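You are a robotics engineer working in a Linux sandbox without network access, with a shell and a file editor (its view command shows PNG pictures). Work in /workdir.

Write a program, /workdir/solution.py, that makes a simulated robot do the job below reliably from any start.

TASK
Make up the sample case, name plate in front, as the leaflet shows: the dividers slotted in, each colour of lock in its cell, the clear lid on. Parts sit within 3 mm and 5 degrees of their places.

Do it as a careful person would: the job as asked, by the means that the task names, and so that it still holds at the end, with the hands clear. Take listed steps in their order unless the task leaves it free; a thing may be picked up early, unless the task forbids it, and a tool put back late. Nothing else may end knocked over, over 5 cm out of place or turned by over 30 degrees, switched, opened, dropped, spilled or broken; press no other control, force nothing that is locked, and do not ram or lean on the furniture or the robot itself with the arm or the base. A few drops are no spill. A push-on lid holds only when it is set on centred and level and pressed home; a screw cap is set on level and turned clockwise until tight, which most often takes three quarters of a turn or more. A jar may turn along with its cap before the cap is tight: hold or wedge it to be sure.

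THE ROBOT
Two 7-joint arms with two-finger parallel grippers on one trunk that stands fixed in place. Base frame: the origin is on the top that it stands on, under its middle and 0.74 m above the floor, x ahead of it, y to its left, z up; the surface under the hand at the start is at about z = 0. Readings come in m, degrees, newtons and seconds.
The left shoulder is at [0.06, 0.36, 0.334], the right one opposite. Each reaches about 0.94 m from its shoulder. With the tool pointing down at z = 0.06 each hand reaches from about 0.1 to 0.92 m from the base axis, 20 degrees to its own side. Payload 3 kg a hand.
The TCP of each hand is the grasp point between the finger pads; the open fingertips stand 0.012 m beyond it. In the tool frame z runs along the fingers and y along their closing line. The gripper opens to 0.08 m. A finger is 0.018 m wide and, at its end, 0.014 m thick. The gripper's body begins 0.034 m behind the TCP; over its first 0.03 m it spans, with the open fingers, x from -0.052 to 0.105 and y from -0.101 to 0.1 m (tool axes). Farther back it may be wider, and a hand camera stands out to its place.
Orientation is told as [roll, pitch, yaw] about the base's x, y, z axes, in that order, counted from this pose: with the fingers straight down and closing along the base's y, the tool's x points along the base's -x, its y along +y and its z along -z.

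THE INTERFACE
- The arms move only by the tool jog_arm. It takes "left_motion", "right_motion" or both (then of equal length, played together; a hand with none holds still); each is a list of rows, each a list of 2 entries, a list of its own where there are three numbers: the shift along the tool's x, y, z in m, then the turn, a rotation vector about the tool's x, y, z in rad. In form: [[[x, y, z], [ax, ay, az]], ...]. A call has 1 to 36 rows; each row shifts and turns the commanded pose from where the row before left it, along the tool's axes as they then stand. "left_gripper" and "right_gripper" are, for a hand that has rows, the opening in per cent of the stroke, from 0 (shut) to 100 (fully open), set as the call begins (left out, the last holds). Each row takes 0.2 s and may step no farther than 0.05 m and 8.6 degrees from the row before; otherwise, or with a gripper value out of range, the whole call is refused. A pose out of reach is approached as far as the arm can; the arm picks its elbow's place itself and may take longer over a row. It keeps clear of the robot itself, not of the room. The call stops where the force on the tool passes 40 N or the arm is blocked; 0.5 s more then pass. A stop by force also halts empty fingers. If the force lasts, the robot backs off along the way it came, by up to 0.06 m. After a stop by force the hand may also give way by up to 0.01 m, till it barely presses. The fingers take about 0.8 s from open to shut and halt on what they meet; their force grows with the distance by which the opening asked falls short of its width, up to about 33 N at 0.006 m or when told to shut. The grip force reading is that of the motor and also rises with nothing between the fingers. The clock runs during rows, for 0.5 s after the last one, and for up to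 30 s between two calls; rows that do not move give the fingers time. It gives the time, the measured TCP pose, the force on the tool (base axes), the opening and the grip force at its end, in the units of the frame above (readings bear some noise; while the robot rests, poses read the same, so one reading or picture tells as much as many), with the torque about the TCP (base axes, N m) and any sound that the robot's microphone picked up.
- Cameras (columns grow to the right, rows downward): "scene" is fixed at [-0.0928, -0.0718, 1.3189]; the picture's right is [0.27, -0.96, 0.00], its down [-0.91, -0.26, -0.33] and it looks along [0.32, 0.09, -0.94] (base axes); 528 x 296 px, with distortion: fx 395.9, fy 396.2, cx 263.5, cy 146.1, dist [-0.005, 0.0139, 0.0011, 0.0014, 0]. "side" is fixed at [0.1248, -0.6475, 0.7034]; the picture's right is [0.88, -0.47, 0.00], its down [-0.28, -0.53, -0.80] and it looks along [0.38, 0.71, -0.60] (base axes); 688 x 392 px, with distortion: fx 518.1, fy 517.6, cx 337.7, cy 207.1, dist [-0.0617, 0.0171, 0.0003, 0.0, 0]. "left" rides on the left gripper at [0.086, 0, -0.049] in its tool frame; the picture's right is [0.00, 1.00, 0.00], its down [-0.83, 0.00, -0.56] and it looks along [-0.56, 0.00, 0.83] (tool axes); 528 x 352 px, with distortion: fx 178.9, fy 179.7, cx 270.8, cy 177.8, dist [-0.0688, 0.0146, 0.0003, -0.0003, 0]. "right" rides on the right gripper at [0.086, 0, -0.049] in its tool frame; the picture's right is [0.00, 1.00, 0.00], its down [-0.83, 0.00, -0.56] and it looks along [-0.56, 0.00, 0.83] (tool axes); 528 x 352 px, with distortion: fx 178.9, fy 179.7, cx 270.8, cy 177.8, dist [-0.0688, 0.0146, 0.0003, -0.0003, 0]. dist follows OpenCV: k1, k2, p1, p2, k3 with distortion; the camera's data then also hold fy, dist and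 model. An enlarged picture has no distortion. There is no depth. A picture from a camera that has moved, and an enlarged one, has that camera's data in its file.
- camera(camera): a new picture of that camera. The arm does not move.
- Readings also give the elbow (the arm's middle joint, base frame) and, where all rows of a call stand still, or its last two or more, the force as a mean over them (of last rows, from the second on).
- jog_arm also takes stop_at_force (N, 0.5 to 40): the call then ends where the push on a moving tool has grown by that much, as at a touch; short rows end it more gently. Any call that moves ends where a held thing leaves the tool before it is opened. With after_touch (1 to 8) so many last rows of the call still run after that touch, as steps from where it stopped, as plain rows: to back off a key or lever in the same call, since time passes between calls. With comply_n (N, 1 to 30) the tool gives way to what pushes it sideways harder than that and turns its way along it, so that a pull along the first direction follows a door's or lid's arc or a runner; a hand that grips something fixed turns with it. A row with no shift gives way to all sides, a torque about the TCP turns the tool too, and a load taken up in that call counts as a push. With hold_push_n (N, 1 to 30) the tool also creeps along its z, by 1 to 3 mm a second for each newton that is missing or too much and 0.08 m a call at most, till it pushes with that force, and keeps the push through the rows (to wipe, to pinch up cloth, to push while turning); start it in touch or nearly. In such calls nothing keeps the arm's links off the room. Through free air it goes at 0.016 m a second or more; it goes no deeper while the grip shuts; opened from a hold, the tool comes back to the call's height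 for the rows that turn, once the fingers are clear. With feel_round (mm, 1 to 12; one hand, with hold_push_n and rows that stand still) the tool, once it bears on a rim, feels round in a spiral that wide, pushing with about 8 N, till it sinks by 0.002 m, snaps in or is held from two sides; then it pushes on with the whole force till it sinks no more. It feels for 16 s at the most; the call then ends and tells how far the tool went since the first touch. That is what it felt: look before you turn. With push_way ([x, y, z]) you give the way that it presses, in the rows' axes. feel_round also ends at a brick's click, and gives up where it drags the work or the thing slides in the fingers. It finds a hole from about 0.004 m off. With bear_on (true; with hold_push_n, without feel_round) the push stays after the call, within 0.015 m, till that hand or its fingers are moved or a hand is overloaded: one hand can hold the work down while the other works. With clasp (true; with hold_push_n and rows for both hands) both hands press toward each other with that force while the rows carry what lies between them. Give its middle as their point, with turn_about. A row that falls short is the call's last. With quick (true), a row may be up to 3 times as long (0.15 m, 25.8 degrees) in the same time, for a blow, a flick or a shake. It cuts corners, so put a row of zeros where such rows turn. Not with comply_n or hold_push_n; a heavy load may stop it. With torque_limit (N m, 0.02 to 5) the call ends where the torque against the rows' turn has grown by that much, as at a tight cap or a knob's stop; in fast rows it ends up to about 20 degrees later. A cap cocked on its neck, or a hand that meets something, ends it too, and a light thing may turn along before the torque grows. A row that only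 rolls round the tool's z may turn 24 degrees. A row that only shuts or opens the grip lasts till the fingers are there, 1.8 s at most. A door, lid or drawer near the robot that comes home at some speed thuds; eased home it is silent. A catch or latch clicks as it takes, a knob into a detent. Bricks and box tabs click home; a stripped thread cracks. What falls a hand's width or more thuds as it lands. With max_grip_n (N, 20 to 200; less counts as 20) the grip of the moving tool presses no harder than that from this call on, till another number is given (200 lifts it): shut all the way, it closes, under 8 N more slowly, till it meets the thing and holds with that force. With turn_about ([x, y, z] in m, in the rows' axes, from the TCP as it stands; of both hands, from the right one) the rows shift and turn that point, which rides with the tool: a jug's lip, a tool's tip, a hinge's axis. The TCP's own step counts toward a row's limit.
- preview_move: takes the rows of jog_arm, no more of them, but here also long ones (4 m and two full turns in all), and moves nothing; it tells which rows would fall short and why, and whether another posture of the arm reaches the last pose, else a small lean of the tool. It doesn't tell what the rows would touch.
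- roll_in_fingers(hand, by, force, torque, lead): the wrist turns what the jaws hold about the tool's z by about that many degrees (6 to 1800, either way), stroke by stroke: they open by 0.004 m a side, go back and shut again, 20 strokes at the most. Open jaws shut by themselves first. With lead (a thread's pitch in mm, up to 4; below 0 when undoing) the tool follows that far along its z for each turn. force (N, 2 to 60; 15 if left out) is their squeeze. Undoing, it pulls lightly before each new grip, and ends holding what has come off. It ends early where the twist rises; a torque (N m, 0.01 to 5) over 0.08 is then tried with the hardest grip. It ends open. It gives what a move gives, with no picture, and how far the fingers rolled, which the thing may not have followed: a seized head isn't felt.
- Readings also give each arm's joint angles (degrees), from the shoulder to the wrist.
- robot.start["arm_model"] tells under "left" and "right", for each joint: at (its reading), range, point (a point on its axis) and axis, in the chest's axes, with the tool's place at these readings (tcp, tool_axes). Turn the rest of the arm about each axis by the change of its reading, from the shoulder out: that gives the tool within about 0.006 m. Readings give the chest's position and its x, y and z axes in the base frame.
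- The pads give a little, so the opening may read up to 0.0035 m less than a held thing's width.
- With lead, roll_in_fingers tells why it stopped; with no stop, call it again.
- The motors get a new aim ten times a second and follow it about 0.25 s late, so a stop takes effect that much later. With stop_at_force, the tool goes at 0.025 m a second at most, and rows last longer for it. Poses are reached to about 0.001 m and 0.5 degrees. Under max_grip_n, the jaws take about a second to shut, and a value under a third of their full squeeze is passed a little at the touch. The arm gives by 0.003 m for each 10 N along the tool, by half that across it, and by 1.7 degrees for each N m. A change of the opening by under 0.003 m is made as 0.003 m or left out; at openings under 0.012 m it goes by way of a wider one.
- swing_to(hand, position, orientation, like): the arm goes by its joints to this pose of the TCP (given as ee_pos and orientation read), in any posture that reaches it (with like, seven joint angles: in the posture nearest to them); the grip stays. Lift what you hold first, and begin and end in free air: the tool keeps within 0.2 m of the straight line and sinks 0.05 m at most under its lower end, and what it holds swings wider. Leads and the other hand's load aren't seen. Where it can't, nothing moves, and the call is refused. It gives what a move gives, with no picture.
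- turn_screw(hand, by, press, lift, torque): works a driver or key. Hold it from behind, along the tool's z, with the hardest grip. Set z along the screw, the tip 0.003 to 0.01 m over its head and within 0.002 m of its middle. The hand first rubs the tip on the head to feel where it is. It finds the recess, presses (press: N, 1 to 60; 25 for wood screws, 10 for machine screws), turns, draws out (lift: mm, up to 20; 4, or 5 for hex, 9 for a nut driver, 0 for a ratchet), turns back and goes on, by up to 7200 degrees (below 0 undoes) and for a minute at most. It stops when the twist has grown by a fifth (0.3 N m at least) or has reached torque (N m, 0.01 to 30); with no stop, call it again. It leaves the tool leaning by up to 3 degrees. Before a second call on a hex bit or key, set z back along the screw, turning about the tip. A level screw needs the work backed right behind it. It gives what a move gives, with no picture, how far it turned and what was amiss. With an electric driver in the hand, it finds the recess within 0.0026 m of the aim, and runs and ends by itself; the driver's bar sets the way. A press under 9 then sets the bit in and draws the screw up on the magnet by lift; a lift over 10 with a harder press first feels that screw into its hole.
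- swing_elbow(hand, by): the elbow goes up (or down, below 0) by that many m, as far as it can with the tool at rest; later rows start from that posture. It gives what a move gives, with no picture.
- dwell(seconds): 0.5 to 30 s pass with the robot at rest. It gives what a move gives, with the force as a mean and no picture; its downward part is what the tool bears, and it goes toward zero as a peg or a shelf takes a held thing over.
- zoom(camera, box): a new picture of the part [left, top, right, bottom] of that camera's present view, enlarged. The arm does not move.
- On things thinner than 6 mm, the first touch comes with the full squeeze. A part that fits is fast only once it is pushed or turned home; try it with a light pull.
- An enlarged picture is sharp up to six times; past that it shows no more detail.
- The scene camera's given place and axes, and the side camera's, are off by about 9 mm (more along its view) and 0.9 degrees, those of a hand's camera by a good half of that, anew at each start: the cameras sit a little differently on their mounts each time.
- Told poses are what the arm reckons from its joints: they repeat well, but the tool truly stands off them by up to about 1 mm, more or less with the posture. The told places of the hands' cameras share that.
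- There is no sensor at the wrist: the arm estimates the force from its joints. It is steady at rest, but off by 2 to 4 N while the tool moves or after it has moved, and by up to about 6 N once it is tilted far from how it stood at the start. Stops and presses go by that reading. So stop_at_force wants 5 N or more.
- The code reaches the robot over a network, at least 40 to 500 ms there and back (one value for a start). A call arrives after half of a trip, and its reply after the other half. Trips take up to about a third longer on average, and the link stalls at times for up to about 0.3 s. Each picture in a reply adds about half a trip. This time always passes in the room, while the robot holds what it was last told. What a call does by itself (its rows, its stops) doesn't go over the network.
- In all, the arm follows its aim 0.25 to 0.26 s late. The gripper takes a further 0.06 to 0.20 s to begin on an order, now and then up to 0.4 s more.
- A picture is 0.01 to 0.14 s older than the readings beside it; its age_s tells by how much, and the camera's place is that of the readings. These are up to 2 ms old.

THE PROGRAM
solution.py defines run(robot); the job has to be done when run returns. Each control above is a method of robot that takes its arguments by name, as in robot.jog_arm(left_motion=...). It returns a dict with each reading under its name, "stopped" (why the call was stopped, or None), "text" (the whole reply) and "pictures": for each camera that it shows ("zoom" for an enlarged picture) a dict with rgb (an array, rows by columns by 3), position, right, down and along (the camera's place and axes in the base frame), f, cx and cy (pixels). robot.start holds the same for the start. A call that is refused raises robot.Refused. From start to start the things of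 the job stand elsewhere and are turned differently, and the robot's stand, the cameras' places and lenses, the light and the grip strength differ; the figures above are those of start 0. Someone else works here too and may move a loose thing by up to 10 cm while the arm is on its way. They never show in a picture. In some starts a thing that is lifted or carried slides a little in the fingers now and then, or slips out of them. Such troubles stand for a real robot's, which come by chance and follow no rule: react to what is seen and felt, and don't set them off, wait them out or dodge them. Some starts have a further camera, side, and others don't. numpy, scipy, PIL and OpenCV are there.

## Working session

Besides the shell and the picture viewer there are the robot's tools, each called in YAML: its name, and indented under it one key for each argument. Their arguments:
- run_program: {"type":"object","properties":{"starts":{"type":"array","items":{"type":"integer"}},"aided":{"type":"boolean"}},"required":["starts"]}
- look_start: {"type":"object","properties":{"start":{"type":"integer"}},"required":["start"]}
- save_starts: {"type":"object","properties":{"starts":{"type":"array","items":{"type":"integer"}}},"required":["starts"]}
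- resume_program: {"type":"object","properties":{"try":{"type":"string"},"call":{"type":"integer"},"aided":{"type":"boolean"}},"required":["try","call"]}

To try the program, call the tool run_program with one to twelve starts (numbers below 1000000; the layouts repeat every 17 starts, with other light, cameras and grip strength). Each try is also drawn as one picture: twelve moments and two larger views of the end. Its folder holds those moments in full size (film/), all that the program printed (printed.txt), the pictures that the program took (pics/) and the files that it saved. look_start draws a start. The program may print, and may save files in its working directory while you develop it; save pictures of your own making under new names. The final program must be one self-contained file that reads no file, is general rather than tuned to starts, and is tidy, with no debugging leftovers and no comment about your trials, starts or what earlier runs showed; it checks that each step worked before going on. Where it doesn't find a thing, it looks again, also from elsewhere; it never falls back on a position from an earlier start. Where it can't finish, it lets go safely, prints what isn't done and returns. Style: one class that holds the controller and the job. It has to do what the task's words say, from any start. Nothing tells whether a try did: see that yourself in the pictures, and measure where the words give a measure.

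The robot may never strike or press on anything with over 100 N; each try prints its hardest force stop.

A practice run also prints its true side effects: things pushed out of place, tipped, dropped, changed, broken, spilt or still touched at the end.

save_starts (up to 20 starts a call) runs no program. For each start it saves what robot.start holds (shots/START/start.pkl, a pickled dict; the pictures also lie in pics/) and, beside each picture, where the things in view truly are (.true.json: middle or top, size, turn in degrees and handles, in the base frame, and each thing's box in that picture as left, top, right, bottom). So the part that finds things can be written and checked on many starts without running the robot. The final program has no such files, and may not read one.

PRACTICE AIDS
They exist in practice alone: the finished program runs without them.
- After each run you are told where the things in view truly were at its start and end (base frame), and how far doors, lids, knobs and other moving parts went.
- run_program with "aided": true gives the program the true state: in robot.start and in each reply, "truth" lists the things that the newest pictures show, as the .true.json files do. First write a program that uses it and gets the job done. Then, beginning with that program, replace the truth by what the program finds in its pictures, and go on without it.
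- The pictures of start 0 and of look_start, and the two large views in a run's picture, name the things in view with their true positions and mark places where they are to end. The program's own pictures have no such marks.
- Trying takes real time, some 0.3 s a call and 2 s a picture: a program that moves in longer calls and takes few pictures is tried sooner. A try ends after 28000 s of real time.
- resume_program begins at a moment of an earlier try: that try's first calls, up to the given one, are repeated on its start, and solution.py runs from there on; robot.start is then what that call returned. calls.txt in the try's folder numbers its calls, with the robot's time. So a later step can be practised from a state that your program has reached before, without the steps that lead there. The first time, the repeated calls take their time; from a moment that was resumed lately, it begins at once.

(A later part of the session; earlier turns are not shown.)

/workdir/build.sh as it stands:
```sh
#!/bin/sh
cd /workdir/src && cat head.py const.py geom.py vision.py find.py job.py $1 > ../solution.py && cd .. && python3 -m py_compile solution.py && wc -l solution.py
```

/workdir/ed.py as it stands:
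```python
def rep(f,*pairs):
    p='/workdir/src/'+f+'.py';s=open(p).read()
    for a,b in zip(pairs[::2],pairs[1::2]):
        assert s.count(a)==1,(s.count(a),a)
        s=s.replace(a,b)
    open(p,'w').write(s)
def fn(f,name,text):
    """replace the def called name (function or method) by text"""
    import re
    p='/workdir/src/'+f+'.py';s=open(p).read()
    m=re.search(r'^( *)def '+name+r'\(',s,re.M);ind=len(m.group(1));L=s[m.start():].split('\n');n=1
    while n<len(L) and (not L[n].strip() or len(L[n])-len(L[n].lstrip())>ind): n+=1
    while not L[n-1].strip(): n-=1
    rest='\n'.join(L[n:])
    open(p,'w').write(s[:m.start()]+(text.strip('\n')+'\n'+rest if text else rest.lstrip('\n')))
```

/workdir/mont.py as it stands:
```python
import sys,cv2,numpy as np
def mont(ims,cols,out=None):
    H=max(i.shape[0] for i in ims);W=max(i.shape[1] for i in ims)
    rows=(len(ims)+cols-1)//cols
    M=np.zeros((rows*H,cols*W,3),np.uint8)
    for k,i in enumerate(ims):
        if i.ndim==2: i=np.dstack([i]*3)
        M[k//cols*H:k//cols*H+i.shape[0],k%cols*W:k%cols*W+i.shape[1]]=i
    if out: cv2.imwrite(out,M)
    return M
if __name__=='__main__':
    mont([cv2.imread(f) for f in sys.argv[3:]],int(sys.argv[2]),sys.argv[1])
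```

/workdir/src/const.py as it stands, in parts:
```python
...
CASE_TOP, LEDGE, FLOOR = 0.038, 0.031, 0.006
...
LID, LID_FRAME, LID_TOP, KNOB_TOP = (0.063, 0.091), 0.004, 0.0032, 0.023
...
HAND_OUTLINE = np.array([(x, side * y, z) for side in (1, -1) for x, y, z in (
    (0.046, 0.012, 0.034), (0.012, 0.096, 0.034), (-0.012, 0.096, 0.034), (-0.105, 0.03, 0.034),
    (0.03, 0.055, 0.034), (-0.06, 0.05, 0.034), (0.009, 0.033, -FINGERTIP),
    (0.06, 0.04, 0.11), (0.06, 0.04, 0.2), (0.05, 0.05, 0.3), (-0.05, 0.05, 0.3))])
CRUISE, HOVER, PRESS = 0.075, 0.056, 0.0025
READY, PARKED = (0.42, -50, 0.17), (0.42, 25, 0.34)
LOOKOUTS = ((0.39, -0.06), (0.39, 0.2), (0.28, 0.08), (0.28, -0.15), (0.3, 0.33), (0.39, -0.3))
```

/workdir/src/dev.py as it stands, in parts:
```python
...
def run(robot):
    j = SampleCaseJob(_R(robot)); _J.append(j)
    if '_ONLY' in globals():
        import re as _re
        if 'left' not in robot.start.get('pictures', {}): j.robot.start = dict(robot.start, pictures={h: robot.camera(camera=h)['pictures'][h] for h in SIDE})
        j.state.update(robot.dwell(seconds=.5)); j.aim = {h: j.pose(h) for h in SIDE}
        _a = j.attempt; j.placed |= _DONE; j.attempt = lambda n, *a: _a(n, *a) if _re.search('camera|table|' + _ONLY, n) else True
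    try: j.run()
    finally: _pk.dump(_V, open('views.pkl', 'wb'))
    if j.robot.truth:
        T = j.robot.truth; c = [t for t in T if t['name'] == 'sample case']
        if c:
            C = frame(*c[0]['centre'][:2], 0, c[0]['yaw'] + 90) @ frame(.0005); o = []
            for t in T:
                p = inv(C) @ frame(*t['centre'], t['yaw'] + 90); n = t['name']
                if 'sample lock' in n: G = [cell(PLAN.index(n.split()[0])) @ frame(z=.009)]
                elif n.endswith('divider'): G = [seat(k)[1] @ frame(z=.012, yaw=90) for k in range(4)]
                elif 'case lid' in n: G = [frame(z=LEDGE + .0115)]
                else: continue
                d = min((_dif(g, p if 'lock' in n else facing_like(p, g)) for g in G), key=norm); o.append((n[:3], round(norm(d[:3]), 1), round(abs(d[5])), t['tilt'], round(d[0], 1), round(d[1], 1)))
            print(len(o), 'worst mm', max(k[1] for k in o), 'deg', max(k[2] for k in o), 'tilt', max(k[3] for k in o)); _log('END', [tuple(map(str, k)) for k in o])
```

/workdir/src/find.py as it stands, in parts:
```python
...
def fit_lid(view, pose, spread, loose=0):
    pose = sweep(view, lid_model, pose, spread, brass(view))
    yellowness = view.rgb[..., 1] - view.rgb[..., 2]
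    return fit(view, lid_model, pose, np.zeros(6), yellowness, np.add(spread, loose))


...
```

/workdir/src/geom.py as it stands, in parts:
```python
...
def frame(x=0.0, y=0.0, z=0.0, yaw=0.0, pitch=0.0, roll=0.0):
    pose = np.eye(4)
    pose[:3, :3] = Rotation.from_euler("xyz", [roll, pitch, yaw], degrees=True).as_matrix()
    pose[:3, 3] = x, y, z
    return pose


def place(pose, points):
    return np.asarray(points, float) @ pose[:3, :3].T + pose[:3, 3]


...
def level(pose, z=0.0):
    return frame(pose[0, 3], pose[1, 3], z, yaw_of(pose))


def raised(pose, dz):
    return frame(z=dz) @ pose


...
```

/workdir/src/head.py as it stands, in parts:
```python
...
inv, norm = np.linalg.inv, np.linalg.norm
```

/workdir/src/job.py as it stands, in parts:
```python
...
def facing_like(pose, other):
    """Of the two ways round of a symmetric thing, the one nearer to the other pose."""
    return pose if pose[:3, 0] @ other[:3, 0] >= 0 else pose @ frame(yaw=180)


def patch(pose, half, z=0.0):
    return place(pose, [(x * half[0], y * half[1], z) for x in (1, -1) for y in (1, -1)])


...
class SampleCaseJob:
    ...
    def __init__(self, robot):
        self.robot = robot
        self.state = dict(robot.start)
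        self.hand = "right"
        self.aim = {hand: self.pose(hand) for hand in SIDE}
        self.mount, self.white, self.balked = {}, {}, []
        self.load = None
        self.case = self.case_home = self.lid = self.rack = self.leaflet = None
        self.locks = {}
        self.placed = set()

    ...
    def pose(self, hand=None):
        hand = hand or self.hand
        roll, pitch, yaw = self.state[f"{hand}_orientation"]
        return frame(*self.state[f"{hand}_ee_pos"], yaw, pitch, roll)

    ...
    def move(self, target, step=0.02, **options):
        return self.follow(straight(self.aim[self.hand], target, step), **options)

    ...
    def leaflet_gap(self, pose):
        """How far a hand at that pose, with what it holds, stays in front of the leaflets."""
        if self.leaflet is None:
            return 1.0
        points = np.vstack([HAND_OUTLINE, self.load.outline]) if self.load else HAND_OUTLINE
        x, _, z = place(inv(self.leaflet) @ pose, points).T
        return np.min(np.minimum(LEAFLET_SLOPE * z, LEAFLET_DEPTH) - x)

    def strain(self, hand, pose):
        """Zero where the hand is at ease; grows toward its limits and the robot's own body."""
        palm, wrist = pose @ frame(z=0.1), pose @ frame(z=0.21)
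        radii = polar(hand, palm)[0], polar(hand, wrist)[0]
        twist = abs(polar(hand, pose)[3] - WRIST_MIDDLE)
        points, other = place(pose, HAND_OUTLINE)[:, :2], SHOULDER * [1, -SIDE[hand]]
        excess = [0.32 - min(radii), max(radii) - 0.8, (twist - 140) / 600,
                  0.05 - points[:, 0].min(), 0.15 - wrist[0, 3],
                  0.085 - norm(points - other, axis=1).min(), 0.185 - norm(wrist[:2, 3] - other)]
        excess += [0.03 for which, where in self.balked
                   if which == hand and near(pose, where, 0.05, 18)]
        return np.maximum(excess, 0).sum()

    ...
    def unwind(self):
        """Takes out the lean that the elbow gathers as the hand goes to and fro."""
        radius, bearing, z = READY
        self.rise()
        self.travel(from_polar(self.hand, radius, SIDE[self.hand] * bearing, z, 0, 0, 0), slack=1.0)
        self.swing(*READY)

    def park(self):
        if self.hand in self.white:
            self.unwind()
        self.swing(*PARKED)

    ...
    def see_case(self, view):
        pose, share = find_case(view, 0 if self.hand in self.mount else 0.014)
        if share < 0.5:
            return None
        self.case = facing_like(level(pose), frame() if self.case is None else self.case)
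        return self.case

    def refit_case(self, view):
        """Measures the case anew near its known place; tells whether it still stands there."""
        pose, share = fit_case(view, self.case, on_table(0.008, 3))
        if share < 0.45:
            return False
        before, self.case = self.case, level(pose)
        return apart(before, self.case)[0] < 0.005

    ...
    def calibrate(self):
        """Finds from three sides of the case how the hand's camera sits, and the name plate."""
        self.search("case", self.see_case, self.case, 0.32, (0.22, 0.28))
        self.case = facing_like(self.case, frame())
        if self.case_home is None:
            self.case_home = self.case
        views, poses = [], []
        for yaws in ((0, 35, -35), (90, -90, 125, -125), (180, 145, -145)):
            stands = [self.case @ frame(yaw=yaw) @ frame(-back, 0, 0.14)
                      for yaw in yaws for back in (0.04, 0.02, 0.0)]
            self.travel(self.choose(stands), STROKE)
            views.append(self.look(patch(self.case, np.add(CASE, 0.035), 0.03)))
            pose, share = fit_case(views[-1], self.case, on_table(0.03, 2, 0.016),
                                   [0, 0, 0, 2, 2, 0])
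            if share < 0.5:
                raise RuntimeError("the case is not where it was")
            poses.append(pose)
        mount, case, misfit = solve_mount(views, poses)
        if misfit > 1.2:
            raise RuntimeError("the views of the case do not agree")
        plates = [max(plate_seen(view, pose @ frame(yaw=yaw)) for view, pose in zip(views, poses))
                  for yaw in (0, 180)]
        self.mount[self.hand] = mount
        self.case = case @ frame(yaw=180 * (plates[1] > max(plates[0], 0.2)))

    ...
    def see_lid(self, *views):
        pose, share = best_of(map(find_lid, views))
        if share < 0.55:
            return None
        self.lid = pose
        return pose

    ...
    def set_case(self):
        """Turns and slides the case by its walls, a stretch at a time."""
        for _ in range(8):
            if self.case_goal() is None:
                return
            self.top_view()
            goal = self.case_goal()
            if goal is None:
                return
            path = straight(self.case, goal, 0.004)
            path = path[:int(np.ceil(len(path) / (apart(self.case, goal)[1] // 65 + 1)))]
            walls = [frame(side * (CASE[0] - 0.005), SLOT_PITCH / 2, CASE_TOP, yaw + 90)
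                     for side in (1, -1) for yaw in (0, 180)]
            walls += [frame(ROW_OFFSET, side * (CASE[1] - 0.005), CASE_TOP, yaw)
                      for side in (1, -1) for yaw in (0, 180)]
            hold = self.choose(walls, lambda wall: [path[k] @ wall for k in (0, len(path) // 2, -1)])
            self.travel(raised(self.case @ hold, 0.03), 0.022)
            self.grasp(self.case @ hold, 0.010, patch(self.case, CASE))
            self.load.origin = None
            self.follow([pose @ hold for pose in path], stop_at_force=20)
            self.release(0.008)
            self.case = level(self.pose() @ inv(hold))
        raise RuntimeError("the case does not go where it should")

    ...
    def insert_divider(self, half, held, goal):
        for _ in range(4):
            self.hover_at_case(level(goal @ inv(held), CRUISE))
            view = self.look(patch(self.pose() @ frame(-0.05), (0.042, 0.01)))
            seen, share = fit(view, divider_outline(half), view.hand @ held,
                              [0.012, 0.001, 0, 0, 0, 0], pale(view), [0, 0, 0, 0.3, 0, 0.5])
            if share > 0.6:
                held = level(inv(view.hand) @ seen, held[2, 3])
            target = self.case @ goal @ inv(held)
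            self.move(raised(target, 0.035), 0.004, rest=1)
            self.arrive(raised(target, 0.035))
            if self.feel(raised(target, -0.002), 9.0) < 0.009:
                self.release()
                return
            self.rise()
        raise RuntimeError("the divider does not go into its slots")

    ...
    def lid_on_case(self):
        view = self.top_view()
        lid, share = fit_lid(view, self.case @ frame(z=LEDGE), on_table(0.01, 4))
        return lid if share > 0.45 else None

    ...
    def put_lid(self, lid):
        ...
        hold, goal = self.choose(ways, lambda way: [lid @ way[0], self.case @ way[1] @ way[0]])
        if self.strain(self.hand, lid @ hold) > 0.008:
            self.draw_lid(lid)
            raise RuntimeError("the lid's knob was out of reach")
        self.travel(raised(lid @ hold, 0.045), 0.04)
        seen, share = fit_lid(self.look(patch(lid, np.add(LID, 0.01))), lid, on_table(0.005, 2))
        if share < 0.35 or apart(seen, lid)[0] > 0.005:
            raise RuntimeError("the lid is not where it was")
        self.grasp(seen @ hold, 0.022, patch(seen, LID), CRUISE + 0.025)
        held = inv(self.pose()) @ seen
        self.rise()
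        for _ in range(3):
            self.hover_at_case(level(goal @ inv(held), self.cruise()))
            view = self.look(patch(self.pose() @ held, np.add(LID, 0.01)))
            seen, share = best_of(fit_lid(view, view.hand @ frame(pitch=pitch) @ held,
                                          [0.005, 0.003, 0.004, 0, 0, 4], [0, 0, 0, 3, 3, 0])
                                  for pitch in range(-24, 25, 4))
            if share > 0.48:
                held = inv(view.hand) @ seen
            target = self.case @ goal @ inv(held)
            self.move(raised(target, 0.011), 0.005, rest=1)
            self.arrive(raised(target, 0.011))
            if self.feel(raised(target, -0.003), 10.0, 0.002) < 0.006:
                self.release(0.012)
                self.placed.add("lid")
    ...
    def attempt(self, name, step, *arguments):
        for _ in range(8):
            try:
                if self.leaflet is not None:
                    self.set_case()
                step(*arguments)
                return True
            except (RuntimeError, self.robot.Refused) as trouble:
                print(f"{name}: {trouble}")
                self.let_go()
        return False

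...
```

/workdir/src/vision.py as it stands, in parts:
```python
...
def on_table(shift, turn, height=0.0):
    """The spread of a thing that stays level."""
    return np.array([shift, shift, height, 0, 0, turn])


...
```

```bash
cd /workdir && cat > e1.py <<'EOF'
from ed import *
rep('const','READY, PARKED = (0.42, -50, 0.17), (0.42, 25, 0.34)','READY, PARKED = (0.54, -55, 0.13), (0.38, 30, 0.34)')
rep('job',
'''        if self.hand in self.white:
            self.unwind()''','''        if self.pose()[2, 3] < 0.22:
            self.unwind()''',
'0.05 - points[:, 0].min(), 0.15 - wrist[0, 3]','0.06 - points[:, 0].min(), 0.12 - wrist[0, 3]',
'''        self.case = self.case_home = self.lid = self.rack = self.leaflet = None
''','''        self.case = self.case_home = self.lid = self.rack = self.leaflet = None
        self.facing = frame()
''',
'''        if share < 0.5:
            return None
        self.case = facing_like(level(pose), frame() if self.case is None else self.case)''','''        if share < 0.55:
            return None
        self.case = facing_like(level(pose), self.facing)''',
'''on_table(0.008, 3))
        if share < 0.45:''','''on_table(0.008, 3), on_table(0, 0, 0.002))
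        if share < 0.5:''',
'''        self.case = case @ frame(yaw=180 * (plates[1] > max(plates[0], 0.2)))''','''        self.case = self.facing = case @ frame(yaw=180 * (plates[1] > max(plates[0], 0.2)))''',
'''            self.case = level(self.pose() @ inv(hold))''','''            self.case = self.facing = level(self.pose() @ inv(hold))''',
'''        lid, share = fit_lid(view, self.case @ frame(z=LEDGE), on_table(0.01, 4))''','''        lid, share = fit_lid(view, raised(self.case, LEDGE), on_table(0.01, 4))''',
'''patch(seen, LID), CRUISE + 0.025)''','''patch(seen, LID), LID_CRUISE)''',
'''range(-24, 25, 4))''','''range(-48, 49, 4))''',
'''            target = self.case @ goal @ inv(held)
            self.move(raised(target, 0.011), 0.005, rest=1)''','''            target = self.case @ goal @ inv(held)
            if place(target, HAND_OUTLINE)[:, 2].min() < 0.015 or self.leaflet_gap(target) < 0:
                raise RuntimeError("the lid has tilted too far in the fingers")
            self.move(raised(target, 0.06), 0.01)
            self.move(raised(target, 0.011), 0.005, rest=1)''',
'''                if self.leaflet is not None:
                    self.set_case()''','''                if self.leaflet is not None:
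                    self.unwind()
                    self.set_case()''')
rep('const','CRUISE, HOVER, PRESS = 0.075, 0.056, 0.0025','CRUISE, LID_CRUISE, HOVER, PRESS = 0.075, 0.13, 0.056, 0.0025')
rep('dev',"p = inv(C) @ frame(*t['centre'], t['yaw'] + 90); n = t['name']","p = inv(C) @ frame(*t.get('centre', (0, 0, 0)), t.get('yaw', 0) + 90); n = t['name']")
EOF
python3 e1.py; grep -h "fit put_lid.*case lid\|fit put_lid.*ase lid" runs/025_start*/dev.txt | awk '{print}' | head -5; grep -h "lid_on_case" runs/025_start*/dev.txt | grep "ase lid" | cut -c1-200; cat lg.sh; cat off.py
```

```text
[115 t891] fit put_lid<close_lid<attempt ase lid [-0.4  0.1  0.   0.  -0.  -0. ] 0.67 err [ 0.4 -0.2 -0.5] 0.6 tilt 0
[117 t911] fit put_lid<close_lid<attempt ase lid [ 2.9  2.  -0.3 -3.7  5.1 -2.5] 0.35 err [-1.6  3.2  7.6] -14.3 tilt 44
[117 t911] fit put_lid<close_lid<attempt ase lid [ 1.   0.4 -0.2 -3.2  2.7 -1.8] 0.37 err [1.5 4.3 1.7] -12.9 tilt 44
[117 t911] fit put_lid<close_lid<attempt ase lid [ 0.2  2.9 -0.6 -4.   1.6 -0.8] 0.38 err [2.8 5.9 3.2] -10.2 tilt 44
[117 t911] fit put_lid<close_lid<attempt ase lid [ 0.2  1.8  0.7 -1.8  1.1 -0.9] 0.38 err [2.5 0.6 3.2] -8.6 tilt 44
[120 t950] fit lid_on_case<close_lid<attempt ase lid [-0.4 -0.3  0.   0.  -0.   0.2] 1.00 err [ 0.6 -0.5  0.5] 0.4 tilt 0
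[144 t1322] fit lid_on_case<close_lid<attempt ase lid [-0.2  0.3  0.  -0.  -0.  -0.1] 0.75 err [0.4 0.2 0.5] 0.3 tilt 0
[134 t1307] fit lid_on_case<close_lid<attempt ase lid [-0.2 -0.4  0.   0.   0.   0. ] 0.89 err [ 0.5 -0.5  0.5] 0.8 tilt 0
[117 t972] fit lid_on_case<close_lid<attempt ase lid [-0.1 -0.2  0.  -0.   0.  -0.1] 0.86 err [0.7 0.4 0.5] -0.5 tilt 0
[107 t776] fit lid_on_case<close_lid<attempt ase lid [-0.2 -0.4  0.   0.   0.  -0. ] 1.00 err [ 0.  -0.3  0.5] 0.3 tilt 0
[104 t790] fit lid_on_case<close_lid<attempt ase lid [-0.4  0.1  0.   0.  -0.  -0.1] 0.90 err [-0.1 -0.2  0.5] 0.1 tilt 0
[124 t932] fit lid_on_case<close_lid<attempt ase lid [-0.3 -0.2  0.   0.   0.   0. ] 0.95 err [ 0.1 -0.   0.5] 0.2 tilt 0
[105 t813] fit lid_on_case<close_lid<attempt ase lid [-0.3 -0.3  0.   0.  -0.   0. ] 1.00 err [ 0.6 -0.   0.5] -0.3 tilt 0
[119 t957] fit lid_on_case<close_lid<attempt ase lid [-0.3  0.7  0.  -0.  -0.  -0. ] 0.88 err [ 1.2 -0.4  0.5] 0.5 tilt 0
[118 t998] fit lid_on_case<close_lid<attempt ase lid [-0.5  0.4  0.   0.  -0.  -0.3] 0.85 err [0.3 0.9 0.5] 0.2 tilt 0
[116 t922] fit lid_on_case<close_lid<attempt ase lid [-0.4  0.2  0.  -0.   0.  -0.2] 0.70 err [ 0.8 -0.5  0.5] -0.0 tilt 0
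#!/bin/sh
# lg.sh run pattern
grep -E "${2:-.}" /workdir/runs/$1/dev.txt | sed -E 's/  +/ /g; s/\[ /[/g; s/ \]/]/g; s/(<[a-z_]+)<[a-z_]+/\1/; s/-0\.( |\])/0\1/g; s/([0-9])\.( |\])/\1\2/g; s/.workdir.runs.//; s/.dev.txt//' | cut -c1-${3:-170}
import pickle,glob,time,os
from mont import mont
for f in ('head','const','geom','vision','find'):
    if os.path.exists(f'src/{f}.py'): exec(compile(open(f'src/{f}.py').read(),f,'exec'))
exec(open('src/job.py').read().split('class Sample')[0])
np.set_printoptions(precision=2,suppress=True,linewidth=200)
def tpose(t,z=0):
    if 'divider' in t['name'] and 'holder' not in t['name']: return frame(*t['centre'][:2],t['centre'][2]-.012,t['yaw'])
    return frame(*t['centre'][:2],z,t['yaw']+90)
def load11(s):
    run=f'runs/011_start{s}';L=pickle.load(open(run+'/log.pkl','rb'));F=sorted(glob.glob(run+'/pics/*zoom.png'));V=[];T={};W={}
    for l,f in zip(L,F):
        p=l['pic'];h=l['hand'];rgb=cv2.imread(f)[:,:,::-1].astype(np.float32)
        W.setdefault(h,table_colour(rgb))
        H=np.eye(4);H[:3,:3]=Rotation.from_matrix(np.array([p['right'],p['down'],p['along']]).T@CAMERA[:3,:3].T).as_matrix();H[:3,3]=l['state'][h+'_ee_pos']
        V.append(SimpleNamespace(rgb=rgb/W[h],raw=rgb,hand=H,eye=H@CAMERA,f=p['f'],centre=np.array([p['cx'],p['cy']]),screens=[(H,hand_boxes(l['state'][h+'_opening']))],tag=l['tag'],side=h))
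        for t in l['truth']: T.setdefault(t['name'],t)
    if os.path.exists(run+'/mount.pkl'):
        M=pickle.load(open(run+'/mount.pkl','rb'))
        for v in V: v.eye=v.hand@M[v.side]
    return V,T
S11=(17,19,21,24,27,30,31,33)
def show(view,*mp):
    im=np.clip(view.rgb[:,:,::-1]*150,0,255).astype(np.uint8).copy()
    for m,p in mp:
        for q in drawn(view,m,p)[1]: cv2.circle(im,tuple(np.round(q).astype(int)),0,(0,255,0))
    return im
def dif(a,b):
    d=inv(a)@b; return np.r_[d[:3,3]*1000,Rotation.from_matrix(d[:3,:3]).as_rotvec(degrees=True)]
def load(run):
    if not run.startswith('runs/'): run=glob.glob('runs/'+run)[0]
    L=pickle.load(open(run+'/views.pkl','rb'));F=sorted(glob.glob(run+'/pics/*zoom.png'),key=lambda f:int(os.path.basename(f).split('_')[0]));V=[]
    for l,f in zip(L,F[-len(L):]):
        v=SimpleNamespace(**l);v.rgb=np.float32(cv2.imread(f)[:,:,::-1]*l['gain']);v.file=f;V.append(v)
    return V
def shown(v):
    M={'sample case':case_model,'case lid':lid_model,'sample lock':lock_model}
    im=show(v);[cv2.circle(im,tuple(np.round(q).astype(int)),0,(0,255,0)) for f in v.fits for q in f[4]];cv2.putText(im,os.path.basename(v.file)[:4]+v.tag[:40],(2,12),0,.4,(0,0,255));return im
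if __name__=='__main__':
    import sys
    ims=[]
    for a in sys.argv[1:]:
        if 'start' in a: V=load(a)
        else: ims.append(shown(V[int(a)]))
    mont(ims,min(3,len(ims)),'v/a.png')
```

```bash
cd /workdir && ./build.sh dev.py
```

```text
1505 solution.py
```

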